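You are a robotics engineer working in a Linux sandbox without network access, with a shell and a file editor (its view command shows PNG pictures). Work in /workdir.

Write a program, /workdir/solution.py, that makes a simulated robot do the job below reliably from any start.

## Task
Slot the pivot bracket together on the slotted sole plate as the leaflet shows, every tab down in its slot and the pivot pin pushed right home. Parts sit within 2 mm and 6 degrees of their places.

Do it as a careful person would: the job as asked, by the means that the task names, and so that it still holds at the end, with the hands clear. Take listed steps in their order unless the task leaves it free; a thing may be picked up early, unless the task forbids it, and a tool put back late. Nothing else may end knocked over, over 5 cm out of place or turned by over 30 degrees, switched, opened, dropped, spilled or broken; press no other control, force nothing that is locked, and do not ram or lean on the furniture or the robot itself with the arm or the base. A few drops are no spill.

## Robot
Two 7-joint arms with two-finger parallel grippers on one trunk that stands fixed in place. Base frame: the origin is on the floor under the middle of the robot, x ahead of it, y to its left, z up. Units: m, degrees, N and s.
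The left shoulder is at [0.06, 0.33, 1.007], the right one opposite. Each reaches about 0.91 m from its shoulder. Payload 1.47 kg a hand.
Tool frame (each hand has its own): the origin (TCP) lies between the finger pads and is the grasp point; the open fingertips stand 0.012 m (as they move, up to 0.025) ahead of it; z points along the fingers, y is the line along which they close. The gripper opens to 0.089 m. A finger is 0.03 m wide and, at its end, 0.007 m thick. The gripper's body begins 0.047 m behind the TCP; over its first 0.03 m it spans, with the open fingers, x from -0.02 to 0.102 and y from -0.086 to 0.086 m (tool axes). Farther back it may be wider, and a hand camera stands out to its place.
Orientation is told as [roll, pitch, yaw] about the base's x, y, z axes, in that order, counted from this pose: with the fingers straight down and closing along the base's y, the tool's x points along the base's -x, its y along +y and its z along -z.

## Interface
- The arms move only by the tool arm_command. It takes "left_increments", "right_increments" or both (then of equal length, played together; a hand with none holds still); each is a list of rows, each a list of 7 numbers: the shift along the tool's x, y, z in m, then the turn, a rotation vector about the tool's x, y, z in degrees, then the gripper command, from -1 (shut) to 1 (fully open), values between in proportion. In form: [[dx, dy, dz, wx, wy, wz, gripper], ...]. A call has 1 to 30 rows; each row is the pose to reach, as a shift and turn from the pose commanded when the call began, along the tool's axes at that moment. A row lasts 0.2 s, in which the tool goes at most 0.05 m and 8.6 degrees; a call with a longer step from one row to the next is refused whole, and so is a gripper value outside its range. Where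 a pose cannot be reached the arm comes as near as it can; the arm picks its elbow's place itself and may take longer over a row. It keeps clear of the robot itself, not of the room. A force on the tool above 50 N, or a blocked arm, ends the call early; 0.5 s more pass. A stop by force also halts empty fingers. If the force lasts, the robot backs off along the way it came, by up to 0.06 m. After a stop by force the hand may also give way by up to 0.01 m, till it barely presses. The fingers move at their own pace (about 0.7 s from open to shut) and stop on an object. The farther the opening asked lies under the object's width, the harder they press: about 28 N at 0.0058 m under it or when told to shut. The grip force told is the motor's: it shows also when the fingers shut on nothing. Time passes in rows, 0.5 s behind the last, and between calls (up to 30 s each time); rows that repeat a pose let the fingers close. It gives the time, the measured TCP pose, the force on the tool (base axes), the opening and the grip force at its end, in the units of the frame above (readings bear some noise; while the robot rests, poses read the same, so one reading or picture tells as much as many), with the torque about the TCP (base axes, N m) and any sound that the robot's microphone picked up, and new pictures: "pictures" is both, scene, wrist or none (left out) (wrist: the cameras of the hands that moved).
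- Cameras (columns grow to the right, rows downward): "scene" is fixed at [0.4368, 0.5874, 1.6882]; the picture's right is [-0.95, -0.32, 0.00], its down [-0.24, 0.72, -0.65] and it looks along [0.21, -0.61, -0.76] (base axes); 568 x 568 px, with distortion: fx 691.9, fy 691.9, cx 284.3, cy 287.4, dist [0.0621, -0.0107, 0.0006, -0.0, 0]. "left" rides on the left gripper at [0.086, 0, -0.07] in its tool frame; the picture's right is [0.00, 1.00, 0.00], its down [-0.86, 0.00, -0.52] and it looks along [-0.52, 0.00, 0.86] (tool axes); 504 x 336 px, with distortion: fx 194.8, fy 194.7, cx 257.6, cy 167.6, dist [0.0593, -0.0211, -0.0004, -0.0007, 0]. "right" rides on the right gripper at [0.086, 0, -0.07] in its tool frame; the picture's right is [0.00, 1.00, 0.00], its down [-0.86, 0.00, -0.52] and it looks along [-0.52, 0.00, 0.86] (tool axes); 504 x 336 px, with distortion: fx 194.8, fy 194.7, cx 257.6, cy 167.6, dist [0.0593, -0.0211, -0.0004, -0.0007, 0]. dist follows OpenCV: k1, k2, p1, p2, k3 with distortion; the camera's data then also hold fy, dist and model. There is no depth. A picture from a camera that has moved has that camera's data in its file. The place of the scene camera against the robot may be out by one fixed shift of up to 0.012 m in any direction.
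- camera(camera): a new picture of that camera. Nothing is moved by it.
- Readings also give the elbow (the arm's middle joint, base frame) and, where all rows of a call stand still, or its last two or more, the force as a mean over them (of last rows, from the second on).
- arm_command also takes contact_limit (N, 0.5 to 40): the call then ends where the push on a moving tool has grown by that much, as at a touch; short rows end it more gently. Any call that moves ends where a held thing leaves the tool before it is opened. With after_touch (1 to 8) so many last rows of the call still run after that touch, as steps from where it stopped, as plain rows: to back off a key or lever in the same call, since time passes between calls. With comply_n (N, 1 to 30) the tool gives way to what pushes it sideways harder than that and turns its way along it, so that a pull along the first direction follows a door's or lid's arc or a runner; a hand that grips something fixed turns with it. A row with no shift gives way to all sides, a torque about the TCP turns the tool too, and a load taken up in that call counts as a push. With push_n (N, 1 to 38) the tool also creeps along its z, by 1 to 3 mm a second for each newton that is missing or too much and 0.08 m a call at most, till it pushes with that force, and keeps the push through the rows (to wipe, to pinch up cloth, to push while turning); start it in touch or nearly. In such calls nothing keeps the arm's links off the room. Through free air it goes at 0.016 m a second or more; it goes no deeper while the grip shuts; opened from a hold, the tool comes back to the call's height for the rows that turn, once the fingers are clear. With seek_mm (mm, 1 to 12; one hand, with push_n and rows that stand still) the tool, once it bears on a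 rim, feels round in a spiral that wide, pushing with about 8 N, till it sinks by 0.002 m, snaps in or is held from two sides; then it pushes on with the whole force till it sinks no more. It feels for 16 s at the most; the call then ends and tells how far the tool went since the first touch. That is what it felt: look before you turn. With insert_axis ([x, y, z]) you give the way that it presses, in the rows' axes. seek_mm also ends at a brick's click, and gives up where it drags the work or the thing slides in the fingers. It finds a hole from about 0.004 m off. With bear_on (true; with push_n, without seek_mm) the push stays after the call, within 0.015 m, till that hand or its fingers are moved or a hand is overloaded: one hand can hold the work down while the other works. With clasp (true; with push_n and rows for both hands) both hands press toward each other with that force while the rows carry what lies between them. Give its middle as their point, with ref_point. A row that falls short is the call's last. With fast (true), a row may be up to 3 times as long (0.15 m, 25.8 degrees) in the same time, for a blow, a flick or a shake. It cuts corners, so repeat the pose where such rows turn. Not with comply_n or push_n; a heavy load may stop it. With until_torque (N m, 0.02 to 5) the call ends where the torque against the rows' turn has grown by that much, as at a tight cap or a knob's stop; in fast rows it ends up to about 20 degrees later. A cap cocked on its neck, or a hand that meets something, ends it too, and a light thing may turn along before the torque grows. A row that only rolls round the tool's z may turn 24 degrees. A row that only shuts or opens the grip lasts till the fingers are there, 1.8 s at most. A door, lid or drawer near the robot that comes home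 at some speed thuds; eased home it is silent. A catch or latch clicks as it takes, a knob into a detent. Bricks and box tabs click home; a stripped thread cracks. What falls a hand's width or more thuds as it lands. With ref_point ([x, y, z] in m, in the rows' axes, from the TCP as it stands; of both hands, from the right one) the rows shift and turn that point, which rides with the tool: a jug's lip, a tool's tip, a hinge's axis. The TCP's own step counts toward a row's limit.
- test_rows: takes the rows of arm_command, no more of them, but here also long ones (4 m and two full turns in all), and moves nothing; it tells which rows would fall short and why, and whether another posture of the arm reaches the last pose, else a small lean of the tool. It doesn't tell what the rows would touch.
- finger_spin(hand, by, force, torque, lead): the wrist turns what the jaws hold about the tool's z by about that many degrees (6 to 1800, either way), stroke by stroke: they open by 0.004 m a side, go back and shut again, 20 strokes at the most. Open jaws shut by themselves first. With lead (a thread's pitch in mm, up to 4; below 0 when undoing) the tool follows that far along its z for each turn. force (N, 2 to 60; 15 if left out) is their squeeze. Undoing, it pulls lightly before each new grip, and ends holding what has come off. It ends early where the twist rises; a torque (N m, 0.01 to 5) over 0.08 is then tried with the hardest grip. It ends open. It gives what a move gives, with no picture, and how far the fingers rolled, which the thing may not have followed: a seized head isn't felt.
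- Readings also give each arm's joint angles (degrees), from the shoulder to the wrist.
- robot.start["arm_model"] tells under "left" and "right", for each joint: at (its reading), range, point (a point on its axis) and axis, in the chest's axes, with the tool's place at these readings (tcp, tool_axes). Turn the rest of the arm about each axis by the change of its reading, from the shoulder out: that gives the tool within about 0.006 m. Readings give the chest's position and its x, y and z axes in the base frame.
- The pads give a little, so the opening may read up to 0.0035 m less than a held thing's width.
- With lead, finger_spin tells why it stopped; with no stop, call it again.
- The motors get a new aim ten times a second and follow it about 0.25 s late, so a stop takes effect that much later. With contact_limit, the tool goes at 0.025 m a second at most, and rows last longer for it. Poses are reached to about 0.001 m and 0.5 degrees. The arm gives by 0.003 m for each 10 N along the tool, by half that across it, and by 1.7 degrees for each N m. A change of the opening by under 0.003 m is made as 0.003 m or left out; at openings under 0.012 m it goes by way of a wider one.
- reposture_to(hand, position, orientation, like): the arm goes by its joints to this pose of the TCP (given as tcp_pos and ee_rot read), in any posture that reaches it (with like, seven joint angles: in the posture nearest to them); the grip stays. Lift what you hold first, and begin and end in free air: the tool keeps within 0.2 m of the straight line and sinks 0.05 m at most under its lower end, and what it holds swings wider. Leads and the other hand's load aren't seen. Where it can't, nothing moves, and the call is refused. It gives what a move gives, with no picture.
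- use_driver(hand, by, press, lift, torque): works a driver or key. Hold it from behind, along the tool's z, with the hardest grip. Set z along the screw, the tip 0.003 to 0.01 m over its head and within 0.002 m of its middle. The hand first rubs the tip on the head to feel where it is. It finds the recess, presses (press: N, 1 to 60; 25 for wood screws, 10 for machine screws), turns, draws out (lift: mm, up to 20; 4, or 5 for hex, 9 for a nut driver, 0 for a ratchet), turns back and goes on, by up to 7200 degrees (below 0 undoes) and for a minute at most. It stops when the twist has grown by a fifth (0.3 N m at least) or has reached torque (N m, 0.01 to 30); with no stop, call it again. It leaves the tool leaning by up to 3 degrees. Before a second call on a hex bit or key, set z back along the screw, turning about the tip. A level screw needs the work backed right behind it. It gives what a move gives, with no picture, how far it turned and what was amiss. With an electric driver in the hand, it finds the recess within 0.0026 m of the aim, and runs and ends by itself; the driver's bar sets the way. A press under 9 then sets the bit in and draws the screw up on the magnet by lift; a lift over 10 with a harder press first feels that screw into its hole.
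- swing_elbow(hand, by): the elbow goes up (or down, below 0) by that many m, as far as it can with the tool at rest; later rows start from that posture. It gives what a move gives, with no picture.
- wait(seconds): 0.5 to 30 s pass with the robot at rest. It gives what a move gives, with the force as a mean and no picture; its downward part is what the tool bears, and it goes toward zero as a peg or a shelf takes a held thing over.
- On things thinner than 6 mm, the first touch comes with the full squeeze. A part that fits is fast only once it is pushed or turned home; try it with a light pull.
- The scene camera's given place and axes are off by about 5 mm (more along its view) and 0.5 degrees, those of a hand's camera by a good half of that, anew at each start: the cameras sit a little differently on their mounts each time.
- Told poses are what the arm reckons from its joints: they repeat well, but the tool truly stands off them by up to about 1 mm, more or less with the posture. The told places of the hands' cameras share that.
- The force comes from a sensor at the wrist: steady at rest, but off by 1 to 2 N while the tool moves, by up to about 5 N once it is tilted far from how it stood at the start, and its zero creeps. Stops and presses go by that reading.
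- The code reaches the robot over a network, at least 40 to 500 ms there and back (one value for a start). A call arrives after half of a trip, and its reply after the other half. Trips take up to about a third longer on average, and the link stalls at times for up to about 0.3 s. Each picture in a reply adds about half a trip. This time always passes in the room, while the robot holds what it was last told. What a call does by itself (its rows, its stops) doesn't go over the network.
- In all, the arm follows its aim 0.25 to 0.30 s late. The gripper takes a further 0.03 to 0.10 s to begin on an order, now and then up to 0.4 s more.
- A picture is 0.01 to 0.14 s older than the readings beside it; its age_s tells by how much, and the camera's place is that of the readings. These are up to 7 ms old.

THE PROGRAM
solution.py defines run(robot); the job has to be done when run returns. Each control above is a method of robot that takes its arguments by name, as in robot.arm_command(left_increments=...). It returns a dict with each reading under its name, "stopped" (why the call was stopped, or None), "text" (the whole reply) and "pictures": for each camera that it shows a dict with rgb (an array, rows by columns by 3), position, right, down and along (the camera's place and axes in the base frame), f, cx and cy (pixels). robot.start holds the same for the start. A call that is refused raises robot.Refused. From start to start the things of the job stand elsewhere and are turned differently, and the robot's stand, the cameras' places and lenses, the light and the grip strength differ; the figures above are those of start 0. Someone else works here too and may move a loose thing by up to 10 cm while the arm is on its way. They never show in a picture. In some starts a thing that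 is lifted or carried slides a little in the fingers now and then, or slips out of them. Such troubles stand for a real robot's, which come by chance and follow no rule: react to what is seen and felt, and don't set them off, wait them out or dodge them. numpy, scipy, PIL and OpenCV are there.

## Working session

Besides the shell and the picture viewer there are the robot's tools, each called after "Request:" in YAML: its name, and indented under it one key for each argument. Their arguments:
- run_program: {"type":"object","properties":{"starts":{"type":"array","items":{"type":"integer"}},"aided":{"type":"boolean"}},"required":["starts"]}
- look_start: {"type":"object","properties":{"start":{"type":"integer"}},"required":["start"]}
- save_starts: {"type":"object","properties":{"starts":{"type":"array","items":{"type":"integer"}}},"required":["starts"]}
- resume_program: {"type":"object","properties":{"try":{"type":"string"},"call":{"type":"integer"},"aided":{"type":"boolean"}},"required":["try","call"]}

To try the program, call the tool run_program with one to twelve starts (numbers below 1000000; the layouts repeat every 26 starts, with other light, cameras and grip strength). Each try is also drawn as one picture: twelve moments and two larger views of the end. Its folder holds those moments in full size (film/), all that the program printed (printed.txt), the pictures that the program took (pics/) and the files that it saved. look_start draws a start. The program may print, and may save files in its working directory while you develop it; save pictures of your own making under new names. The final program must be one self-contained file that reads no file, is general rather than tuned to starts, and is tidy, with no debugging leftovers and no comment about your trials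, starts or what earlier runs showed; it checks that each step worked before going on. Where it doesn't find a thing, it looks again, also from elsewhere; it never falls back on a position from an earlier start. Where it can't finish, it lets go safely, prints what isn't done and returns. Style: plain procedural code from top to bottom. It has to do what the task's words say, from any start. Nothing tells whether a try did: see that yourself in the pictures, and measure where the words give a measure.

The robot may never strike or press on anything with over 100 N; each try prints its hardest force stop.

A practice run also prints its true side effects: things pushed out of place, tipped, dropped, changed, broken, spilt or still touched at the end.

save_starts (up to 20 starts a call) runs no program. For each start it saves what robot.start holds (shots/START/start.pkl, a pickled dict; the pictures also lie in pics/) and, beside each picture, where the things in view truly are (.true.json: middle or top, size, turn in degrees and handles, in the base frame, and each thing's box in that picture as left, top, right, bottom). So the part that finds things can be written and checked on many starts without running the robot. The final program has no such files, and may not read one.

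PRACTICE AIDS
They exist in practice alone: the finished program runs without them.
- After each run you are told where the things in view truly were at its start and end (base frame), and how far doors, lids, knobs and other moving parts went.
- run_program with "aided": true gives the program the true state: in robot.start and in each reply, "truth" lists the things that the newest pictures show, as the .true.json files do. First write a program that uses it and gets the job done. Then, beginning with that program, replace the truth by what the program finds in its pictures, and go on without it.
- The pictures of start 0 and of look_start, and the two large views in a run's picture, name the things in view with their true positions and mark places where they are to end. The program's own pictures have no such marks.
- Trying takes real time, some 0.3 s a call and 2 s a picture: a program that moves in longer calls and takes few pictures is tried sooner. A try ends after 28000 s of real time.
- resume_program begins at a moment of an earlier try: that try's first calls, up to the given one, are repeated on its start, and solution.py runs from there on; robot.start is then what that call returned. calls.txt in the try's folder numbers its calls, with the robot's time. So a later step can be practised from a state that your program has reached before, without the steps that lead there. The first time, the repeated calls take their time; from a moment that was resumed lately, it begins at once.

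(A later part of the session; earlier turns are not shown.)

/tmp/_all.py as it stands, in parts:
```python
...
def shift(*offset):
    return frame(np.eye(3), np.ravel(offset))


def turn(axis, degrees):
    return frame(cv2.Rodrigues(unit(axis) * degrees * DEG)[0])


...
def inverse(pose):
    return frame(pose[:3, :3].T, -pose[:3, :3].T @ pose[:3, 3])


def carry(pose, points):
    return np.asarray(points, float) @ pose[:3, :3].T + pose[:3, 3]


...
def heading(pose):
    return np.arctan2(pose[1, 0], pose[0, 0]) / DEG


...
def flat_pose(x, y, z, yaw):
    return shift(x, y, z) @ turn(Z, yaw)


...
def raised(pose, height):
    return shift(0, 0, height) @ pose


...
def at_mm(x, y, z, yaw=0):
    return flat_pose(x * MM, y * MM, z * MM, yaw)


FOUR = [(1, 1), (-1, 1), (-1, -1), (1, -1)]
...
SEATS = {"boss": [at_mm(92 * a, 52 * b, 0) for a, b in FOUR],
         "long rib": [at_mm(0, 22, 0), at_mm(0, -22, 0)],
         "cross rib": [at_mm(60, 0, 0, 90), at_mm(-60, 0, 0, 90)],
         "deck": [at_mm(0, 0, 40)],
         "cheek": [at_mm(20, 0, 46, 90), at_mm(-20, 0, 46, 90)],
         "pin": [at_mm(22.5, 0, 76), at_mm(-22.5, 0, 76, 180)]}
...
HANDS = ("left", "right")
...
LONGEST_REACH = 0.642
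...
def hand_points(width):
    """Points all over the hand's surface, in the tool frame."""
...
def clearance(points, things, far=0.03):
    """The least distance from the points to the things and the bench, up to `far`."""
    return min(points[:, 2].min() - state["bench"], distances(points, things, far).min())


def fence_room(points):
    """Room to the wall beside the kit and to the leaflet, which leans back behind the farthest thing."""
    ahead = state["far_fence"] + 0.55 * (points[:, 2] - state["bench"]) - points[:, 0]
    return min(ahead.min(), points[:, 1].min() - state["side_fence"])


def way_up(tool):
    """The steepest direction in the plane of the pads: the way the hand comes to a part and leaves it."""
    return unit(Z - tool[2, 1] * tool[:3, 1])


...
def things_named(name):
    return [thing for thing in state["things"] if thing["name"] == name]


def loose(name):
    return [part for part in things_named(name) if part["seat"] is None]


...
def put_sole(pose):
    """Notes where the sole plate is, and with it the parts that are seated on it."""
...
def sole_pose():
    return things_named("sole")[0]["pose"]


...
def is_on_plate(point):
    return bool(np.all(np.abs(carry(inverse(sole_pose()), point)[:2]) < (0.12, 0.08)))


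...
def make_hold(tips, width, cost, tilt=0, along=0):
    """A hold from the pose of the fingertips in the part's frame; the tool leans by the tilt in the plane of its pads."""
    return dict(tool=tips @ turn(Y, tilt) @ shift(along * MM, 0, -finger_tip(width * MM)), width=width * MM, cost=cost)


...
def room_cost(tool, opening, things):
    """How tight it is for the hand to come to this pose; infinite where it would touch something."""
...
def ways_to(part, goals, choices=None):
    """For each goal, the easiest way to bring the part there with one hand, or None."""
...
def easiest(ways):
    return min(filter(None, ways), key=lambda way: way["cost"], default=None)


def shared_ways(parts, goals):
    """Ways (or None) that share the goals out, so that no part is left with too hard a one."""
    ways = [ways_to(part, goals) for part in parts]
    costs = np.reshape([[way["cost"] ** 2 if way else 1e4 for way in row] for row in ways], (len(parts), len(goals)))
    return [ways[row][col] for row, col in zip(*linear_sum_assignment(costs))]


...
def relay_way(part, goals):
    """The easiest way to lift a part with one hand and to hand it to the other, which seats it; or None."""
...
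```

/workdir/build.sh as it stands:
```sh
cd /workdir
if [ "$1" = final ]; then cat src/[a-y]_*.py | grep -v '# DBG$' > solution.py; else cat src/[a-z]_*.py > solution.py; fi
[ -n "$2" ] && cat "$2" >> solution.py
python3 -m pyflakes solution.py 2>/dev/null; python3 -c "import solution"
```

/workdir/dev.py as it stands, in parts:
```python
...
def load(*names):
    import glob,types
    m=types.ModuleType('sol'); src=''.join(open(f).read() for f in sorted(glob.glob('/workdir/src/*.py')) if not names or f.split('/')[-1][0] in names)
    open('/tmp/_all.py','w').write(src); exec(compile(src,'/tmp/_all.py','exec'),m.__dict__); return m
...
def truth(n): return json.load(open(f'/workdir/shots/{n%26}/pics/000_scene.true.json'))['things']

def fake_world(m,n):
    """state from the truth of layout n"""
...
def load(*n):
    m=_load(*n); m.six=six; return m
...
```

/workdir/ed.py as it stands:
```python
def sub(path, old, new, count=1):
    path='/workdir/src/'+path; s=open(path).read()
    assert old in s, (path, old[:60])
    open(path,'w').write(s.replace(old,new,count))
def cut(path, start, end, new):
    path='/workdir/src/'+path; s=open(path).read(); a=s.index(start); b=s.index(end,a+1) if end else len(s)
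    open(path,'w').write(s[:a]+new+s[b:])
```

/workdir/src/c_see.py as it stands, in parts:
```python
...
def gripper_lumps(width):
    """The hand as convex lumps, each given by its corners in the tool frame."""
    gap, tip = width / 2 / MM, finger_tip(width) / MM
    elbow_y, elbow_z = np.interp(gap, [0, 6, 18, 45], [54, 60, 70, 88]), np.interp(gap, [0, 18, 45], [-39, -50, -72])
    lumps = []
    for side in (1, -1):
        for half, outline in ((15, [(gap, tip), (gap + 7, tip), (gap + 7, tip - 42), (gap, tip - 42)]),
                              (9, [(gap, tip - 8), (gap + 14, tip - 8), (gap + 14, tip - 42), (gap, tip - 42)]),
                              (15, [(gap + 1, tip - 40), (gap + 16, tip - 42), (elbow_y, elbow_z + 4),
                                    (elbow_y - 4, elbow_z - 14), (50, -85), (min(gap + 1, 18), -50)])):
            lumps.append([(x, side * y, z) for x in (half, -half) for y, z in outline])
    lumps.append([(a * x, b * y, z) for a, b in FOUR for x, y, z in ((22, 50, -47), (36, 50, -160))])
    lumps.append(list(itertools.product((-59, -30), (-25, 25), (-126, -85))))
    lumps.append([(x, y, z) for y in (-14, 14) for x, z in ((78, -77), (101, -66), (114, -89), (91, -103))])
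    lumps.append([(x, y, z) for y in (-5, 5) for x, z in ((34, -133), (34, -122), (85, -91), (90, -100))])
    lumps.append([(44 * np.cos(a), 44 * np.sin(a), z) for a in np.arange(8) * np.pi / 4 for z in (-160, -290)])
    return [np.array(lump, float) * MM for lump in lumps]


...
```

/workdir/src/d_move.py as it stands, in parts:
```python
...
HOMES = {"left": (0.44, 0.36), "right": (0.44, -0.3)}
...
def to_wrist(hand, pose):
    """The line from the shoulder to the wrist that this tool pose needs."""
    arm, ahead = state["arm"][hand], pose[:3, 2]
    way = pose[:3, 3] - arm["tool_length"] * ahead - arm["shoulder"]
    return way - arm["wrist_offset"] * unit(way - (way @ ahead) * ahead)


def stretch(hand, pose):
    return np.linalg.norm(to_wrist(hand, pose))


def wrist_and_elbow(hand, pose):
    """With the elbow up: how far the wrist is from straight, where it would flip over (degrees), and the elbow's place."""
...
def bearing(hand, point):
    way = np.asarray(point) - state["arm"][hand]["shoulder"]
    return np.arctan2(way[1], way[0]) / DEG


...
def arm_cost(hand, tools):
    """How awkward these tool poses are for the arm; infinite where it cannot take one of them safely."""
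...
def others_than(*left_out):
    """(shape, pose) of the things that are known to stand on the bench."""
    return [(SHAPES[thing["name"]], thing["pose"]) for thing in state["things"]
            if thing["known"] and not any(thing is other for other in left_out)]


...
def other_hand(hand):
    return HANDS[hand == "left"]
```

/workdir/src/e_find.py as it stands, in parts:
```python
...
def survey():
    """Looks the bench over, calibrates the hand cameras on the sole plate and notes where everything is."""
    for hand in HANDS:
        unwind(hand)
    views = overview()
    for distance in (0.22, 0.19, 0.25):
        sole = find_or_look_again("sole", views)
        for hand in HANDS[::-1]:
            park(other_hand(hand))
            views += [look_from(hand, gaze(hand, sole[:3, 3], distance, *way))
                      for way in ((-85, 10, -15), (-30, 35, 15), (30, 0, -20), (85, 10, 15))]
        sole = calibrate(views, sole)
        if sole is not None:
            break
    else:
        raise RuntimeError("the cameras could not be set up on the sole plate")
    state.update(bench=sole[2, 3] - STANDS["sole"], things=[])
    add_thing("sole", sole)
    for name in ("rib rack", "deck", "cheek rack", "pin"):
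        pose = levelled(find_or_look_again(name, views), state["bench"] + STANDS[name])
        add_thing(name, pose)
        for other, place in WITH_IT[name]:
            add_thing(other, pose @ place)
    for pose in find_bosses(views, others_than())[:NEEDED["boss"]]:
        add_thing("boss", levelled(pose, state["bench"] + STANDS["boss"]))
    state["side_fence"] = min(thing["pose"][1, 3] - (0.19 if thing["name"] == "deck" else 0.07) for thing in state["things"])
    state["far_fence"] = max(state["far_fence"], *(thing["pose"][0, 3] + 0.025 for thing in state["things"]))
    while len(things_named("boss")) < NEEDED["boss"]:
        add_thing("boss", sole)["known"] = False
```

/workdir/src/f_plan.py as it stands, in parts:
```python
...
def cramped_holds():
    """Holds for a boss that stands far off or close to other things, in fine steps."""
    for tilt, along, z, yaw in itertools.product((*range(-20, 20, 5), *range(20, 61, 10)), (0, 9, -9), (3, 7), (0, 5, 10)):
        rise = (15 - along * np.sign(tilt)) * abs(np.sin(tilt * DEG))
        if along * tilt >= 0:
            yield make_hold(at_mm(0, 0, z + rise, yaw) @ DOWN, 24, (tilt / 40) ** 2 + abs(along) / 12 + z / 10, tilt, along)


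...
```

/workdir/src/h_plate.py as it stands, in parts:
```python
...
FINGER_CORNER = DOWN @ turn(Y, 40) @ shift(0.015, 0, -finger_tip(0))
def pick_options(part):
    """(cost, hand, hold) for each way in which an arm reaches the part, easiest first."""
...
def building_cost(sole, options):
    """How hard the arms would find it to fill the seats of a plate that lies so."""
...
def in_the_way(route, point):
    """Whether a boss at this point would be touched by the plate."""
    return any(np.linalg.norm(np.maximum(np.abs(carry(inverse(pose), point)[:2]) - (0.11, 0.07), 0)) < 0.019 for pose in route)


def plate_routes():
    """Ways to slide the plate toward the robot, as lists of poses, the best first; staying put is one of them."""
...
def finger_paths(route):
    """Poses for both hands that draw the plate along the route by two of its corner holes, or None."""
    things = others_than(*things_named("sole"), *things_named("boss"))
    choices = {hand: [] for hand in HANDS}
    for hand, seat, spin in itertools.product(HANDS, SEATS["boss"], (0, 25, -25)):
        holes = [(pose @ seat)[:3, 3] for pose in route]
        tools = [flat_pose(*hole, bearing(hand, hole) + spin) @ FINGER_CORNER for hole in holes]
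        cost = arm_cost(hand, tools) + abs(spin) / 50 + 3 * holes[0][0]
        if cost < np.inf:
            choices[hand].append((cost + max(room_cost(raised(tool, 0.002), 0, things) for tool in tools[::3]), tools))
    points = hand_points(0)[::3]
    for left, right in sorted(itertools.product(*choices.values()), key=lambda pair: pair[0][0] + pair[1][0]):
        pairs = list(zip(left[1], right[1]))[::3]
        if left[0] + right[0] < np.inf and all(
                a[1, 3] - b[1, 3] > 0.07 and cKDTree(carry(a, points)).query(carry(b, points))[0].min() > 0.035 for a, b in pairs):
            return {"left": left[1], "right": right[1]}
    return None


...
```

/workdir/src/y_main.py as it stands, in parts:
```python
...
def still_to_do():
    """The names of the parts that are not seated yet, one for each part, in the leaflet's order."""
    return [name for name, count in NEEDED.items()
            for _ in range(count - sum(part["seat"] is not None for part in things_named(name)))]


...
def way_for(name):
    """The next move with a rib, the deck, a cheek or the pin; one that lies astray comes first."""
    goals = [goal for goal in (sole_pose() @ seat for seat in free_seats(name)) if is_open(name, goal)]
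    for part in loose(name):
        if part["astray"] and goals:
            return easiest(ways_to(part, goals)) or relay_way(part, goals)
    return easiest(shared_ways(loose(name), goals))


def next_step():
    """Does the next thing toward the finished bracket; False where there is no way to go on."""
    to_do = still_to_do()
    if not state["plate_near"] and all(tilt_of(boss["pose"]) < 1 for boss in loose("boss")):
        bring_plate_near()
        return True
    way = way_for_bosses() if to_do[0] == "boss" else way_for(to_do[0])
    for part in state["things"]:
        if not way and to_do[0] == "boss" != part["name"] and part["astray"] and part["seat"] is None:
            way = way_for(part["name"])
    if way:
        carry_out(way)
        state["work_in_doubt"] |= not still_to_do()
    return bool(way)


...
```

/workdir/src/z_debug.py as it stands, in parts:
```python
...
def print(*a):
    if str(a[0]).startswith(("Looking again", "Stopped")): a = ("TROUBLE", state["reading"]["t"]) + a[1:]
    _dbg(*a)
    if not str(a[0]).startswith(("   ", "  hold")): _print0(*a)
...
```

```bash
cd /workdir && cat > q.py <<'EOF'
from dev import *
import time
m=load(*"abcdefghy")
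for n in (18,20,22):
    fake_world(m,n); S=m.state
    t=time.time(); R=m.plate_routes(); print(n,len(R),time.time()-t)
    options = {name: [m.pick_options(part) for part in m.things_named(name)] for name in m.NEEDED if name != "boss"}
    for r in R[:6]:
        p=m.finger_paths(r); print(np.round(r[-1][:2,3],3),round(m.heading(r[-1])),m.building_cost(r[-1],options),p is not None,[m.in_the_way(r,b['pose'][:3,3]) for b in m.things_named('boss')])
EOF
python3 q.py; diff <(sed -n '/^def finger_paths/,/^def slide/p' src_v24/h_plate.py) <(sed -n '/^def finger_paths/,/^def slide/p' src/h_plate.py)
```

```text
18 20 0.362591028213501
[ 0.64 -0.02] -91 8.45797492390061 False [False, True, False, False]
[ 0.62 -0.02] -91 8.31481428459991 False [False, True, False, False]
[ 0.66 -0.02] -91 8.85451953205161 False [False, True, False, False]
[ 0.62 -0.05] -91 8.448048518122516 False [False, True, False, False]
[ 0.64 -0.05] -91 8.88603991228134 False [False, True, False, False]
[ 0.62 -0.05] -111 8.680614130050035 False [False, True, False, False]
20 32 0.5140893459320068
[ 0.64 -0.03] -84 8.659298116358693 False [False, True, False, True]
[ 0.66 -0.03] -84 9.66835172465009 False [False, True, False, False]
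[ 0.66 -0.03] -104 9.385426611872163 False [False, False, False, True]
[ 0.64 -0.03] -104 8.501545433560109 False [False, True, False, True]
[ 0.61 -0.03] -104 8.414597689325674 False [False, True, False, True]
[ 0.61 -0.03] -84 8.49467656697285 False [True, True, False, True]
22 38 0.6179568767547607
[ 0.64 -0.05] -101 8.850011501440246 False [True, True, False, False]
[ 0.66 -0.02] -101 9.13313163719897 False [True, False, False, True]
[ 0.62 -0.02] -81 8.55974116261004 False [True, True, False, True]
[ 0.64 -0.02] -81 8.868926263790776 False [True, True, False, True]
[ 0.64 -0.02] -101 8.506152472812191 False [True, True, False, True]
[ 0.62 -0.02] -101 8.384747380047452 False [True, True, False, True]
```

```bash
cd /workdir && cat > q.py <<'EOF'
from dev import *
import time,itertools
m=load(*"abcdefghy")
for n in (18,):
    fake_world(m,n); S=m.state
    route=m.plate_routes()[0]
    things = m.others_than(*m.things_named("sole"), *m.things_named("boss"))
    for hand, seat, spin in itertools.product(m.HANDS, m.SEATS["boss"], (0, 25, -25)):
        holes = [(pose @ seat)[:3, 3] for pose in route]
        tools = [m.flat_pose(*hole, m.bearing(hand, hole) + spin) @ m.FINGER_CORNER for hole in holes]
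        wrist = S["arm"][hand]["shoulder"] + m.to_wrist(hand, tools[0])
        print(hand,holes[0][:2],spin,m.arm_cost(hand,tools),'st %.2f'%m.stretch(hand,tools[0]),'bend',np.array([m.wrist_and_elbow(hand,t)[0] for t in tools[::3]]),'%.2f'%np.linalg.norm(wrist[:2]-m.HOMES[m.other_hand(hand)]), max(m.room_cost(m.raised(tool, 0.002), 0, things) for tool in tools[::3]))
EOF
python3 q.py; grep -n "def arm_cost" -A16 src_v24/d_move.py;  grep -n "def wrist_and_elbow" -A10 src_v24/d_move.py
```

```text
left [ 0.75 -0.11] 0 inf st 0.60 bend [ 8.84  3.6  -0.8 ] 0.33 0
left [ 0.75 -0.11] 25 inf st 0.62 bend [23.15 17.72 13.37] 0.29 0
left [ 0.75 -0.11] -25 inf st 0.62 bend [23.15 17.72 13.37] 0.37 0
left [0.75 0.08] 0 inf st 0.53 bend [ -5.4   -9.44 -13.19] 0.46 inf
left [0.75 0.08] 25 inf st 0.54 bend [8.96 5.18 1.73] 0.42 inf
left [0.75 0.08] -25 inf st 0.54 bend [8.96 5.18 1.73] 0.50 inf
left [0.65 0.08] 0 inf st 0.43 bend [-18.42 -21.75 -24.97] 0.46 0
left [0.65 0.08] 25 inf st 0.44 bend [-2.94 -5.83 -8.57] 0.42 0
left [0.65 0.08] -25 inf st 0.44 bend [-2.94 -5.83 -8.57] 0.50 0
left [ 0.65 -0.11] 0 inf st 0.52 bend [ -6.52  -9.9  -13.03] 0.33 0
left [ 0.65 -0.11] 25 inf st 0.53 bend [7.9  4.75 1.88] 0.28 0
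left [ 0.65 -0.11] -25 inf st 0.53 bend [7.9  4.75 1.88] 0.36 0
right [ 0.75 -0.11] 0 inf st 0.51 bend [ -7.48 -11.43 -15.14] 0.55 0
right [ 0.75 -0.11] 25 inf st 0.52 bend [ 7.    3.34 -0.02] 0.59 0
right [ 0.75 -0.11] -25 inf st 0.52 bend [ 7.    3.34 -0.02] 0.50 0
right [0.75 0.08] 0 inf st 0.59 bend [ 5.58  0.75 -3.44] 0.41 0
right [0.75 0.08] 25 inf st 0.60 bend [19.73 14.89 10.83] 0.46 0
right [0.75 0.08] -25 inf st 0.60 bend [19.73 14.89 10.83] 0.37 inf
right [0.65 0.08] 0 inf st 0.50 bend [ -8.7  -12.04 -15.16] 0.41 0
right [0.65 0.08] 25 inf st 0.52 bend [ 5.86  2.78 -0.04] 0.44 0
right [0.65 0.08] -25 inf st 0.52 bend [ 5.86  2.78 -0.04] 0.37 0
right [ 0.65 -0.11] 0 inf st 0.42 bend [-20.18 -23.52 -26.78] 0.55 0
right [ 0.65 -0.11] 25 inf st 0.43 bend [ -4.48  -7.35 -10.07] 0.58 0
right [ 0.65 -0.11] -25 inf st 0.43 bend [ -4.48  -7.35 -10.07] 0.50 0
```

```bash
cd /workdir && ls runs | tr '\n' ' '; grep -l "n24" runs/02[4-9]*/log.txt runs/03*/log.txt | head -30; for f in $(grep -l " n24 " runs/02[4-9]*/log.txt runs/03*/log.txt | head -40); do grep -B0 -A1 -E "^ +[0-9.]+ l n24 " $f | grep -A1 "w0\.\|w-0" | cut -c1-190 | head -2; done
```

```text
002_start1 004_start1 005_start18 006_start11 006_start21 007_start21 008_start2 009_start0 010_start0 011_start0 012_start0 013_start0 014_start0 015_start0 016_start0 016_start5 017_start0 018_start1 019_start0 020_start0 021_start0 022_start3 022_start5 023_start3 023_start5 024_start0 024_start1 024_start10 024_start11 024_start12 024_start13 024_start14 024_start15 024_start4 024_start6 024_start7 024_start9 025_start6 026_start6 027_start6 028_start6 029_start6 030_start6 031_start16 031_start17 031_start18 032_start18 032_start20 032_start22 runs/024_start0/log.txt
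runs/024_start1/log.txt
runs/024_start10/log.txt
runs/024_start11/log.txt
runs/024_start12/log.txt
runs/024_start13/log.txt
runs/024_start14/log.txt
runs/024_start15/log.txt
runs/024_start4/log.txt
runs/024_start6/log.txt
runs/024_start7/log.txt
runs/024_start9/log.txt
runs/031_start16/log.txt
runs/031_start18/log.txt
runs/032_start18/log.txt
runs/032_start20/log.txt
       156.6 l n24 [0.633 0.087 0.765] e[ 3.7 -3.   5.7] a0.7 F[2.2, -5.3, 5.4] T[0.16, -0.19, 0.26] w0.0 q7 -8 el0.25 s0.418  
       156.6 r n24 [ 0.602 -0.098  0.764] e[ 4.5 -3.1  6.1] a1.2 F[2.8, -2.8, 6.3] T[-0.03, -0.1, -0.07] w0.0 q7 -6 el-0.26 s0.387  
       144.4 l n24 [ 0.566 -0.002  0.765] e[4.4 0.5 6. ] a1.0 F[2.6, 2.4, 7.4] T[-0.08, -0.02, -0.05] w0.0 q7 -14 el0.22 s0.401  
       144.4 r n24 [ 0.576 -0.19   0.764] e[4.4 0.3 5.7] a1.1 F[3.9, -0.5, 7.2] T[0.05, -0.14, -0.01] w0.0 q7 -5 el-0.29 s0.334  
       117.0 l n24 [ 0.552 -0.068  0.765] e[5.2 0.6 5.5] a0.9 F[4.3, -0.4, 6.5] T[0.08, -0.15, 0.1] w0.0 q7 -9 el0.20 s0.428  
       117.0 r n24 [ 0.612 -0.245  0.765] e[4.5 0.3 5.8] a0.8 F[2.8, 0.8, 6.5] T[-0.04, -0.13, 0.0] w0.0 q7 -2 el-0.31 s0.356  
       113.5 l n24 [0.598 0.069 0.764] e[ 2.9 -4.7  5.8] a1.1 F[3.8, -5.3, 5.3] T[0.01, -0.14, 0.08] w0.0 q7 -11 el0.25 s0.394  
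       113.5 r n24 [ 0.587 -0.119  0.764] e[ 2.3 -1.2  3.9] a0.5 F[2.1, -1.5, 6.0] T[-0.01, 0.03, 0.0] w0.0 q7 -4 el-0.26 s0.366  
       118.9 l n24 [0.599 0.076 0.764] e[4.3 0.3 5.8] a0.8 F[4.3, 1.0, 5.7] T[-0.06, -0.15, 0.02] w0.0 q7 -7 el0.25 s0.393  
       118.9 r n24 [ 0.545 -0.103  0.764] e[ 5.7 -1.   6.1] a1.2 F[4.8, -1.2, 8.9] T[0.02, -0.05, 0.01] w0.0 q7 -9 el-0.27 s0.335  
       172.2 l n24 [0.612 0.088 0.766] e[ 2.8 -1.7  3.9] a0.8 F[3.0, -2.5, 4.9] T[0.0, 0.04, 0.06] w0.0 q7 -14 el0.26 s0.399  
       172.2 r n24 [ 0.56  -0.093  0.764] e[ 4.9 -1.6  6.2] a1.1 F[4.3, -2.0, 7.6] T[-0.2, 0.04, -0.12] w0.0 q7 -5 el-0.25 s0.352  
       152.2 l n24 [ 0.537 -0.02   0.765] e[ 4.7 -1.4  5.8] a1.1 F[4.7, -2.1, 5.3] T[-0.04, -0.12, 0.01] w0.0 q7 -7 el0.21 s0.389  
       152.2 r n24 [ 0.556 -0.129  0.764] e[ 3.  -0.8  5.1] a0.8 F[3.7, -1.6, 8.3] T[0.0, -0.04, 0.02] w0.0 q7 -112 el-0.46 s0.345  
       114.5 l n24 [0.598 0.07  0.764] e[ 3.5 -2.   6. ] a0.8 F[4.1, -2.5, 4.8] T[-0.01, -0.01, 0.04] w0.0 q7 -11 el0.25 s0.394  
       114.5 r n24 [ 0.547 -0.112  0.764] e[ 4.6 -1.2  5.7] a1.0 F[3.3, -2.7, 6.7] T[-0.05, -0.03, -0.04] w0.0 q7 -10 el-0.27 s0.333  
       162.2 l n24 [0.568 0.006 0.764] e[ 4.8 -0.   6.2] a0.9 F[5.7, -0.9, 6.1] T[-0.01, 0.03, -0.05] w0.0 q7 -6 el0.22 s0.399  
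       162.2 r n24 [ 0.561 -0.182  0.764] e[ 5.3 -1.4  5.4] a0.9 F[4.0, -1.0, 6.8] T[-0.01, -0.01, -0.03] w0.0 q7 -9 el-0.29 s0.322  
       155.0 l n24 [0.604 0.061 0.765] e[ 2.6 -2.2  5.1] a0.9 F[3.1, -2.7, 4.3] T[0.0, -0.11, 0.06] w0.0 q7 -17 el0.25 s0.403  
       155.0 r n24 [ 0.597 -0.126  0.765] e[ 2.5 -4.   3.7] a1.0 F[-0.5, -5.6, 8.4] T[0.07, 0.03, 0.1] w0.0 q7 -8 el-0.27 s0.372  
       111.5 l n24 [0.596 0.123 0.764] e[4.  0.4 6. ] a0.8 F[3.4, 0.5, 6.9] T[-0.13, -0.2, -0.03] w0.0 q7 -16 el0.28 s0.372  
       111.5 r n24 [ 0.595 -0.064  0.764] e[ 3.5 -0.5  6.4] a1.2 F[4.5, 0.3, 5.8] T[0.07, -0.14, -0.04] w0.0 q7 -7 el-0.24 s0.394  
       116.1 l n24 [0.586 0.071 0.764] e[ 5.3 -1.5  6.1] a1.3 F[6.7, -1.8, 6.7] T[-0.03, -0.12, 0.03] w0.0 q7 -6 el0.24 s0.384  
       116.1 r n24 [ 0.575 -0.116  0.764] e[ 2.9 -1.9  3.7] a0.4 F[3.4, -1.3, 5.1] T[0.04, 0.04, 0.02] w0.0 q7 -12 el-0.27 s0.356  
```

```bash
cd /workdir && cat > q.py <<'EOF'
from ed import *
cut('h_plate.py','    for hand, seat, spin in itertools.product(HANDS, SEATS["boss"], (0, 25, -25)):','    points = hand_points(0)[::3]','''    for hand, seat in itertools.product(HANDS, SEATS["boss"]):
        holes = [(pose @ seat)[:3, 3] for pose in route]
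        tools = [flat_pose(*hole, bearing(hand, hole)) @ FINGER_CORNER for hole in holes]
        if max(stretch(hand, tool) for tool in tools) < LONGEST_REACH - 0.02:
            choices[hand].append((3 * holes[0][0] + max(room_cost(raised(tool, 0.002), 0, things) for tool in tools[::3]), tools))
''')
cut('y_main.py','    for part in loose(name):\n        if part["astray"] and goals','def next_step','''    for part in loose(name):
        if part["astray"] and goals:
            return easiest(ways_to(part, goals)) or relay_way(part, goals)
    return easiest(shared_ways(loose(name), goals)) or easiest(relay_way(part, goals) for part in loose(name) if goals)


''')
EOF
python3 q.py; cat > t10.py <<'EOF'
"""offline: play the whole plan on true layouts"""
from dev import *
import time,sys
m=load(*"abcdefghy")
m.print=lambda *a:None
for n in map(int,sys.argv[1:]):
    fake_world(m,n); S=m.state; out=[]
    def carry_out(w):
        p=w['part']; p['pose']=w['goal']
        on=m.is_on_plate(w['goal'][:3,3])
        if on: p['seat']=m.inverse(m.sole_pose())@w['goal']
        out.append('%s%s%s:%.1f'%(p['name'][:2] ,'' if on else '>','R' if 'meeting' in w else '',w['cost']))
    def slide(route,paths):
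        out.append('slide(%.2f %.2f %d)'%(*route[-1][:2,3],m.heading(route[-1]))); m.put_sole(route[-1])
    m.carry_out=carry_out; m.slide_plate=slide; t=time.time()
    while m.still_to_do() and m.next_step(): pass
    print(n,' '.join(out),'LEFT '+str(m.still_to_do()) if m.still_to_do() else '','%ds'%(time.time()-t),flush=True)
EOF
(python3 t10.py $(seq 0 12) > /tmp/a.txt 2>&1 &  python3 t10.py $(seq 13 25) > /tmp/b.txt 2>&1; wait); cat /tmp/a.txt /tmp/b.txt
```

```text
0 bo>:0.2 slide(0.67 -0.01 -100) bo:0.5 bo:0.5 bo:0.9 bo:1.2 lo:1.3 lo:3.3 cr:1.1 cr:2.3 de:1.3 ch:3.0 ch:3.0 pi:1.8  15s
1 bo>:0.5 slide(0.63 -0.09 93) bo:0.4 bo:0.5 bo:2.0 bo:2.7 lo:1.2 lo:3.0 cr:0.9 cr:2.7 de:1.4 ch:2.8 ch:3.0 pi:1.9  10s
2 slide(0.64 0.05 -173) bo:0.7 bo:1.1 bo:1.4 LEFT ['boss', 'long rib', 'long rib', 'cross rib', 'cross rib', 'deck', 'cheek', 'cheek', 'pin'] 10s
3 bo>:0.1 slide(0.66 -0.02 -91) bo:0.5 bo:0.6 bo:0.9 bo:2.6 lo:1.2 lo:2.5 cr:0.9 cr:2.4 de:1.3 ch:2.9 ch:2.9 pi:1.8  13s
4 bo>:0.2 slide(0.62 -0.09 88) bo:0.6 bo:0.8 bo:0.8 bo:1.0 lo:1.3 lo:3.0 cr:0.9 cr:2.6 de:1.4 ch:2.8 ch:2.9 pi:1.8  19s
5 slide(0.67 0.02 -97) bo:0.5 bo:1.3 bo:1.7 bo:2.5 lo:1.3 lo:2.5 cr:1.0 cr:1.9 de:1.4 ch:3.0 ch:3.2 pi:1.7  9s
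6 bo>:0.0 slide(0.66 -0.03 -92) bo:0.5 bo:0.7 bo:1.0 bo:1.0 lo:1.2 lo:2.7 cr:0.9 cr:2.7 de:1.3 ch:2.9 ch:2.9 pi:1.8  16s
7 slide(0.65 0.03 -91) bo:0.6 bo:0.9 bo:1.2 bo:2.3 lo:1.3 lo:2.2 cr:0.9 cr:1.7 de:1.3 ch:3.0 ch:3.2 pi:1.7  12s
8 slide(0.69 -0.10 159) bo:0.5 bo:1.6 bo:2.0 bo:3.2 lo:1.8 lo:2.8 cr:2.1 cr:2.9 de:1.2 ch:2.7 ch:3.0 pi:1.8  10s
9 slide(0.64 -0.03 -93) bo:0.5 bo:0.8 bo:1.0 bo:1.0 lo:1.2 lo:2.5 cr:0.9 cr:2.0 de:1.3 ch:3.0 ch:3.0 pi:1.8  13s
10 slide(0.67 -0.14 -51) bo:0.8 bo:1.1 bo:1.4 bo:7.1 lo:1.8 lo:3.5 cr:1.5 cr:3.2 de:1.3 ch:2.7 ch:3.1 pi:2.1  6s
11 slide(0.65 -0.03 -93) bo:0.7 bo:1.0 bo:1.2 bo:1.4 lo:1.2 lo:2.5 cr:0.9 cr:2.3 de:1.3 ch:2.9 ch:3.0 pi:1.8  12s
12 slide(0.63 -0.03 -107) bo:0.6 bo:0.8 bo:0.8 bo:4.8 lo:1.4 lo:2.7 cr:0.9 cr:1.5 de:1.2 ch:3.0 ch:3.0 pi:1.7  11s
13 bo>:0.5 slide(0.64 -0.02 -106) bo:0.6 bo:0.7 bo:0.8 bo:1.6 lo:1.3 lo:2.7 cr:0.9 cr:1.6 de:1.3 ch:3.0 ch:3.0 pi:1.7  13s
14 bo>:0.2 slide(0.66 -0.06 -170) bo:0.6 bo:0.8 bo:1.6 bo:1.6 lo:1.1 lo:2.9 cr:1.1 cr:4.3 de:1.3 ch:3.1 ch:3.4 pi:1.8  12s
15 slide(0.63 -0.04 -106) bo:0.5 bo:0.7 bo:1.3 bo:2.2 lo:1.4 lo:2.7 cr:0.9 cr:1.6 de:1.2 ch:3.0 ch:3.0 pi:1.7  11s
16 bo>:0.1 slide(0.65 -0.02 -96) bo:0.5 bo:0.5 bo:1.0 bo:1.9 lo:1.2 lo:2.6 cr:0.9 cr:2.1 de:1.3 ch:3.0 ch:3.0 pi:1.8  17s
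17 bo>:0.2 slide(0.63 -0.03 -92) bo:0.5 bo:0.7 bo:1.0 bo:6.9 lo:1.3 lo:2.5 cr:0.9 cr:2.0 de:1.3 ch:2.9 ch:2.9 pi:1.7  11s
18 bo>:0.3 slide(0.64 -0.02 -91) bo:0.5 bo:0.6 bo:2.2 bo:4.2 lo:1.2 lo:2.5 cr:0.9 cr:1.9 de:1.3 ch:3.0 ch:3.0 pi:1.8  9s
19 bo>:0.3 slide(0.64 -0.01 99) bo>:1.4 bo:0.5 bo:0.7 bo:0.7 bo:1.9 lo:1.2 lo:2.4 cr:0.9 cr:2.2 de:1.4 ch:3.0 ch:3.0 pi:1.9  20s
20 bo>:0.3 bo>:0.2 slide(0.64 -0.03 -84) bo:0.4 bo:0.5 bo:0.9 bo:2.9 lo:1.2 lo:2.5 cr:0.9 cr:2.3 de:1.4 ch:2.9 ch:3.0 pi:1.8  12s
21 slide(0.63 -0.03 10) bo>:3.0 bo:0.6 bo:0.8 bo:1.1 bo:2.7 lo:1.3 lo:2.4 cr:1.2 cr:2.8 de:1.2 ch:3.1 ch:3.2 pi:1.6  15s
22 bo>:0.3 bo>:0.3 slide(0.64 -0.05 -101) bo:0.6 bo:0.8 bo:0.9 bo:3.7 lo:1.4 lo:2.9 cr:1.0 cr:2.3 de:1.2 ch:2.9 ch:2.9 pi:1.6  14s
23 bo>:0.2 bo>:0.3 slide(0.64 -0.00 171) bo:0.7 bo:0.8 bo:1.2 bo:3.5 lo:1.1 lo:2.3 cr:1.1 cr:3.6 de:1.3 ch:3.0 ch:3.2 pi:1.8  10s
24 bo>:0.4 slide(0.63 -0.01 3) bo:0.5 bo:0.6 bo:1.1 bo:1.4 lo:1.1 lo:2.3 cr:1.1 cr:2.4 de:1.3 ch:3.1 ch:3.2 pi:1.7  13s
25 bo>:0.4 slide(0.65 -0.04 -102) bo:0.8 bo:0.8 bo:1.2 bo:5.5 lo:1.3 lo:3.1 cr:1.0 cr:2.3 de:1.2 ch:2.9 ch:2.9 pi:1.7  11s
```

```bash
cd /workdir && sh build.sh && python3 -c "
from dev import *
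for t in truth(2): print(t['name'],t['centre'],t.get('yaw'),t.get('size'))
import cv2
a=cv2.imread('shots/2/pics/000_scene.png'); b=cv2.imread('shots/2/pics/000_right.png')
cv2.imwrite('v/l2.png',np.hstack([cv2.resize(a,(800,800),interpolation=cv2.INTER_CUBIC),cv2.resize(b,(1200,800),interpolation=cv2.INTER_CUBIC)]))
"
```

```text
slotted sole plate [0.702, 0.016, 0.743] -173.0 [0.22, 0.14, 0.006]
long rib [0.71, 0.245, 0.771] -90.0 [0.16, 0.005, 0.05]
sloped cross rib [0.61, 0.245, 0.769] -90.0 [0.116, 0.005, 0.045]
round-topped cheek plate [0.765, -0.197, 0.799] -90.0 [0.052, 0.005, 0.106]
long rib [0.76, 0.245, 0.771] -90.0 [0.16, 0.005, 0.05]
sloped cross rib [0.66, 0.245, 0.769] -90.0 [0.116, 0.005, 0.045]
round-topped cheek plate [0.765, -0.283, 0.799] -90.0 [0.052, 0.005, 0.106]
narrow deck plate [0.67, -0.24, 0.765] -90.0 [0.15, 0.06, 0.006]
threaded weld boss [0.6, -0.157, 0.75] -133.0 [0.024, 0.024, 0.02]
threaded weld boss [0.546, 0.335, 0.75] 154.0 [0.024, 0.024, 0.02]
threaded weld boss [0.803, -0.2, 0.75] 176.0 [0.024, 0.024, 0.02]
threaded weld boss [0.679, -0.108, 0.75] -91.0 [0.024, 0.024, 0.02]
pivot pin [0.584, -0.24, 0.764] 0.0 [0.024, 0.024, 0.092]
blue stop pin [0.587, 0.566, 0.768] -90.0 [0.024, 0.024, 0.047]
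blue stop pin [0.587, 0.51, 0.768] -90.0 [0.024, 0.024, 0.047]
orange star knob [0.57, 0.635, 0.754] 0.0 [0.039, 0.034, 0.028]
```

View /workdir/v/l2.png

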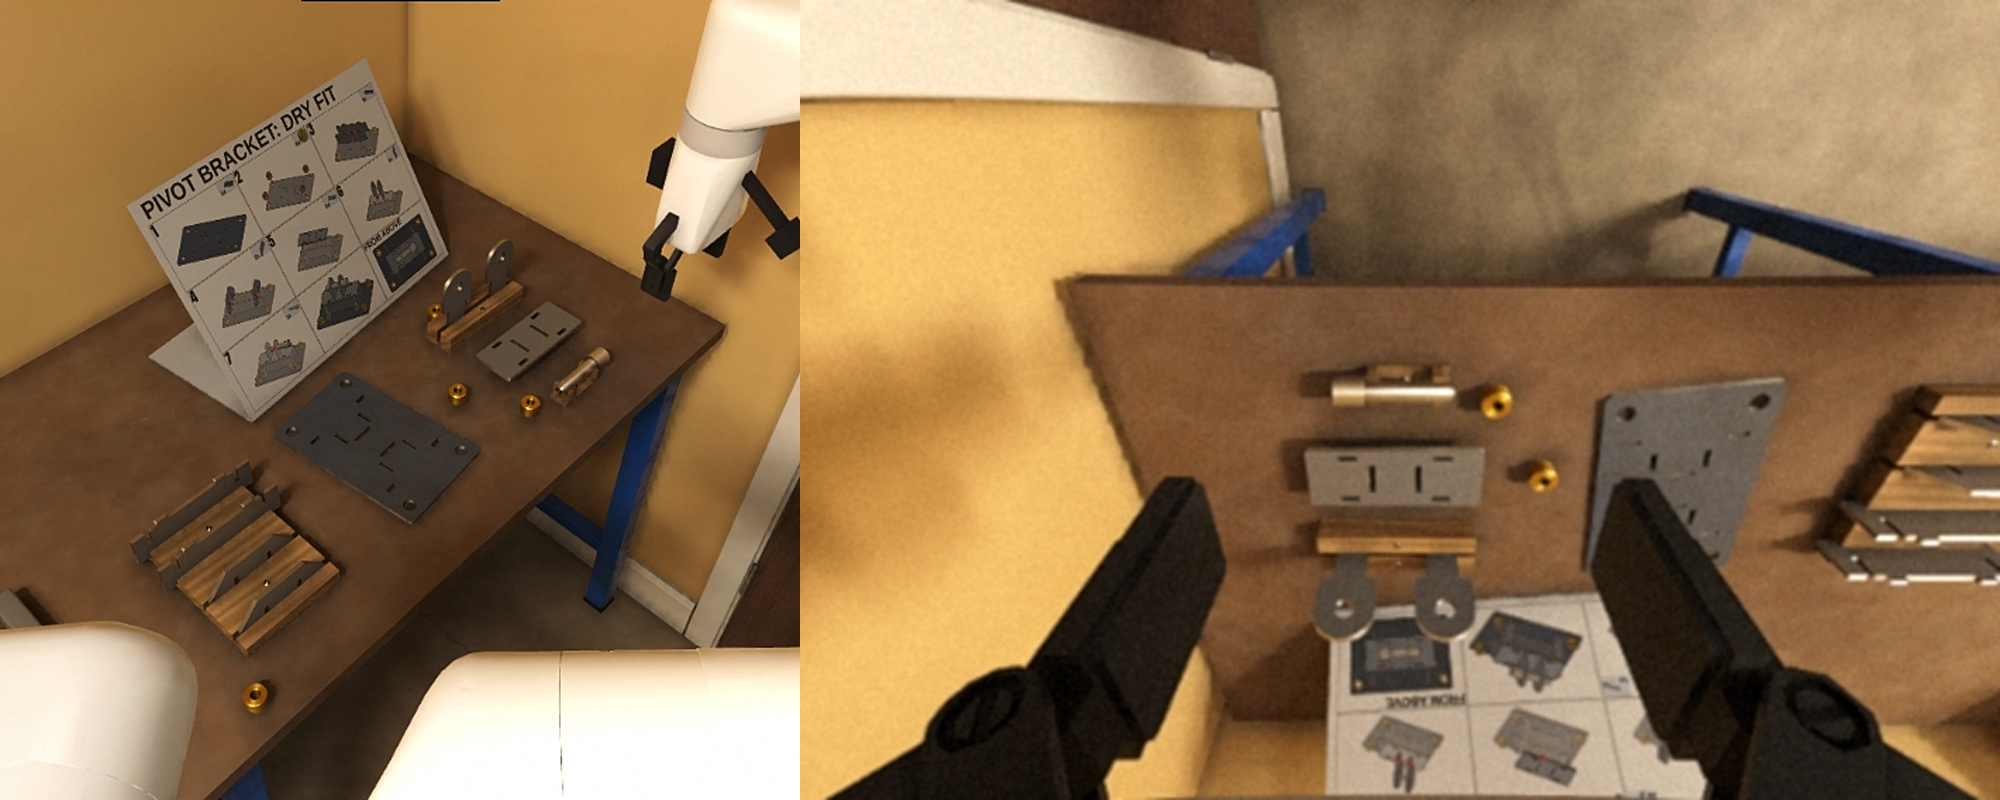

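```bash
cd /workdir && cat > q.py <<'EOF'
from dev import *
import itertools
m=load(*"abcdefghy")
fake_world(m,2); S=m.state; print(S['arm']['right'])
b=m.things_named('boss')[2]; things=m.others_than(b); res=[]
pts=m.hand_points(0.024+0.008)
for yaw,tilt,roll,along,z in itertools.product(range(-30,41,10),(5,7.5,10,12.5,15,20),(-20,-10,0,10,20),(0,6,9,12),(3,7,9)):
    rise=(15-along)*np.sin(tilt*m.DEG)
    hold=m.make_hold(m.shift(0,0,.01)@m.turn(m.X,roll)@m.shift(0,0,-.01)@m.at_mm(0,0,z+rise)@m.DOWN,24,0,tilt,along)
    tool=m.flat_pose(.803,-.2,.745,yaw)@hold['tool']
    st=max(m.stretch('right',tool),m.stretch('right',m.raised(tool,.012)))
    if st>0.645: continue
    P=m.carry(tool,pts); c=min(m.clearance(P+k*m.way_up(tool),things,.012) for k in (0,.015,.03))
    res.append((c*1e3,yaw,tilt,roll,along,z,st,P[:,0].max(),m.fence_room(P)*1e3))
res.sort(reverse=True); np.set_printoptions(precision=3); print(np.array(res[:25])); print(np.array([r for r in res if r[3]==0][:8]))
EOF
python3 q.py
```

```text
{'shoulder': array([ 0.06, -0.33,  1.01]), 'upper': np.float64(0.29766675998505443), 'fore': np.float64(0.35116840689333084), 'kink': np.float64(0.22248559895885947), 'wrist_offset': np.float64(0.07600353619139295), 'tool_length': np.float64(0.24681734640499567)}
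[[  4.364   0.     10.      0.     12.      9.      0.645   0.907  -2.294]
 [  4.328   0.     10.      0.     12.      7.      0.645   0.907  -3.394]
 [  2.857   0.     10.     10.     12.      9.      0.638   0.907  -4.541]
 [  2.57    0.     10.     10.     12.      7.      0.638   0.907  -5.624]
 [  2.365  10.     10.      0.     12.      9.      0.644   0.908  -3.275]
 [  2.318   0.      7.5    10.      6.      9.      0.643   0.907  -5.655]
 [  1.927  10.     10.      0.     12.      7.      0.644   0.908  -4.375]
 [  1.905   0.     10.      0.     12.      3.      0.645   0.907  -5.594]
 [  1.483   0.     10.      0.      9.      9.      0.642   0.904   0.661]
 [  1.374   0.     10.      0.      9.      7.      0.642   0.904  -0.439]
 [  1.369   0.      7.5    10.      6.      7.      0.643   0.907  -6.738]
 [  1.366   0.     10.     10.     12.      3.      0.638   0.907  -7.791]
 [  1.249   0.     10.     10.      9.      9.      0.635   0.904  -1.587]
 [  1.176   0.      7.5    10.      6.      3.      0.643   0.907  -8.905]
 [  1.077  10.     10.      0.     12.      3.      0.644   0.908  -6.575]
 [  1.049  10.     10.     10.      9.      9.      0.643   0.909  -5.86 ]
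 [  0.845   0.      7.5    20.      9.      9.      0.642   0.91  -12.52 ]
 [  0.481  10.     10.     10.      9.      7.      0.643   0.909  -6.883]
 [  0.425 -10.     10.      0.      9.      9.      0.644   0.905  -0.365]
 [  0.425 -10.     10.      0.      9.      7.      0.644   0.905  -1.465]
 [  0.339   0.     10.      0.      9.      3.      0.642   0.904  -2.639]
 [  0.178   0.     10.      0.      6.      9.      0.639   0.901   3.615]
 [  0.084   0.     12.5    10.     12.      9.      0.627   0.901   2.59 ]
 [  0.084   0.     12.5     0.     12.      9.      0.634   0.901   4.873]
 [  0.084   0.     12.5     0.     12.      7.      0.634   0.901   3.773]]
[[ 4.364  0.    10.     0.    12.     9.     0.645  0.907 -2.294]
 [ 4.328  0.    10.     0.    12.     7.     0.645  0.907 -3.394]
 [ 2.365 10.    10.     0.    12.     9.     0.644  0.908 -3.275]
 [ 1.927 10.    10.     0.    12.     7.     0.644  0.908 -4.375]
 [ 1.905  0.    10.     0.    12.     3.     0.645  0.907 -5.594]
 [ 1.483  0.    10.     0.     9.     9.     0.642  0.904  0.661]
 [ 1.374  0.    10.     0.     9.     7.     0.642  0.904 -0.439]
 [ 1.077 10.    10.     0.    12.     3.     0.644  0.908 -6.575]]
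```

```bash
cd /workdir && cat > /tmp/e.py <<'EOF'
from ed import *
sub('c_see.py','''    lumps.append([(a * x, b * y, z) for a, b in FOUR for x, y, z in ((22, 50, -47), (36, 50, -160))])
''','''    for sections in (((20, -47), (21, -77)), ((21, -77), (28, -100), (36, -160))):
        lumps.append([(a * x, b * 50, z) for a, b in FOUR for x, z in sections])
''')
sub('e_find.py','thing["pose"][0, 3] + 0.025','thing["pose"][0, 3] + 0.03')
EOF
cp /tmp/e.py q2.py; python3 q2.py; sed -i 's/pose.\]\[0,3\]+.025/pose'"'"'][0,3]+.03/' dev.py; grep -n "far_fence'\]=" dev.py | cut -c1-120; python3 q.py | head -20; grep -h " s0.6[3-9]" runs/0[23]*/log.txt | grep -v "contact_limit" | awk '{for(i=1;i<=NF;i++) if($i ~ /^s0\.6/) s=$i; match($0,/e\[[^]]*\]/); e=substr($0,RSTART+2,RLENGTH-3); split(e,a," "); d=sqrt(a[1]^2+a[2]^2+a[3]^2); n[s]++; t[s]+=d; if(d>mx[s])mx[s]=d} END{for(s in n) print s,n[s],t[s]/n[s],mx[s]}' | sort
```

```text
68:    S['far_fence']=max(.82,*(t['pose'][0,3]+.03 for t in S['things'])); S['side_fence']=min(t['pose'][1,3]-(0.19 if t
{'shoulder': array([ 0.06, -0.33,  1.01]), 'upper': np.float64(0.29766675998505443), 'fore': np.float64(0.35116840689333084), 'kink': np.float64(0.22248559895885947), 'wrist_offset': np.float64(0.07600353619139295), 'tool_length': np.float64(0.24681734640499567)}
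[[  8.174   0.     10.     10.     12.      9.      0.638   0.907   0.459]
 [  7.661   0.     10.      0.     12.      9.      0.645   0.907   2.706]
 [  6.656  10.     10.      0.     12.      9.      0.644   0.908   1.725]
 [  6.577   0.     10.     10.     12.      7.      0.638   0.907  -0.624]
 [  6.151   0.     10.      0.      9.      9.      0.642   0.904   5.661]
 [  5.896   0.     10.     10.      9.      9.      0.635   0.904   3.413]
 [  5.894  10.     10.      0.     12.      7.      0.644   0.908   0.625]
 [  5.894   0.     10.      0.     12.      7.      0.645   0.907   1.606]
 [  5.894   0.     10.      0.      9.      7.      0.642   0.904   4.561]
 [  5.332   0.     10.     10.      9.      7.      0.635   0.904   2.33 ]
 [  4.757  10.     10.     10.      9.      9.      0.643   0.909  -0.86 ]
 [  4.696   0.     12.5   -10.     12.      9.      0.643   0.901   7.59 ]
 [  4.674   0.      7.5    10.      6.      9.      0.643   0.907  -0.655]
 [  4.629   0.     12.5     0.     12.      9.      0.634   0.901   9.873]
 [  4.568   0.     12.5    10.     12.      9.      0.627   0.901   7.59 ]
 [  4.509   0.      7.5    10.      6.      7.      0.643   0.907  -1.738]
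 [  4.412   0.     12.5     0.     12.      7.      0.634   0.901   8.773]
 [  4.292  10.     10.     10.      9.      7.      0.643   0.909  -1.883]
 [  4.237   0.     12.5   -10.     12.      7.      0.643   0.901   6.507]
s0.630 20 0.772263 1.87883
s0.631 17 0.792074 2.64197
s0.632 15 0.892633 2.502
s0.633 13 0.632774 1.27279
s0.634 21 0.628537 1.62481
s0.635 14 0.577181 1.79444
s0.636 16 0.942346 3.18434
s0.637 2 0.628377 0.640312
s0.638 13 0.764991 1.35647
s0.639 17 0.745037 1.78045
s0.640 19 0.924857 2.96985
s0.641 24 1.20764 3.41906
s0.642 10 1.81439 4.06571
s0.643 9 0.688717 1.22066
s0.644 8 0.877402 1.55563
s0.645 2 0.989311 1.09545
```

```bash
cd /workdir && cat > q2.py <<'EOF'
from ed import *
sub('f_plan.py','(*range(-20, 20, 5), *range(20, 61, 10))','(-20, -10, *np.arange(0, 20, 2.5), *range(20, 61, 10))')
EOF
python3 q2.py; (python3 t10.py 2 17 19 > /tmp/a.txt 2>&1 &  python3 t10.py 21 10 25 > /tmp/b.txt 2>&1; wait); cat /tmp/a.txt /tmp/b.txt; sh build.sh
```

```text
2 slide(0.64 0.05 -173) bo>:3.6 bo:0.7 bo:1.1 bo:1.4 bo:1.5 lo:1.2 lo:2.0 cr:1.2 cr:1.8 de:1.2 ch:3.2 ch:3.5 pi:1.7  17s
17 bo>:0.2 slide(0.63 -0.03 -92) bo:0.5 bo:0.7 bo:1.0 bo:6.9 lo:1.3 lo:2.5 cr:0.9 cr:2.0 de:1.3 ch:2.9 ch:2.9 pi:1.7  10s
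19 bo>:0.3 slide(0.64 -0.01 99) bo>:1.4 bo:0.5 bo:0.7 bo:0.7 bo:1.9 lo:1.2 lo:2.4 cr:0.9 cr:2.2 de:1.4 ch:3.0 ch:3.0 pi:1.9  20s
21 slide(0.63 -0.03 10) bo:0.9 bo:0.9 bo:2.8 bo:3.3 lo:1.3 lo:2.4 cr:1.2 cr:2.8 de:1.2 ch:3.1 ch:3.2 pi:1.6  8s
10 slide(0.67 -0.14 -51) bo:0.8 bo:1.1 bo:1.4 bo:7.1 lo:1.8 lo:3.5 cr:1.5 cr:3.2 de:1.3 ch:2.7 ch:3.1 pi:2.1  6s
25 bo>:0.4 slide(0.65 -0.04 -102) bo:0.8 bo:0.8 bo:1.2 bo:5.5 lo:1.3 lo:3.1 cr:1.0 cr:2.3 de:1.2 ch:2.9 ch:2.9 pi:1.7  11s
```

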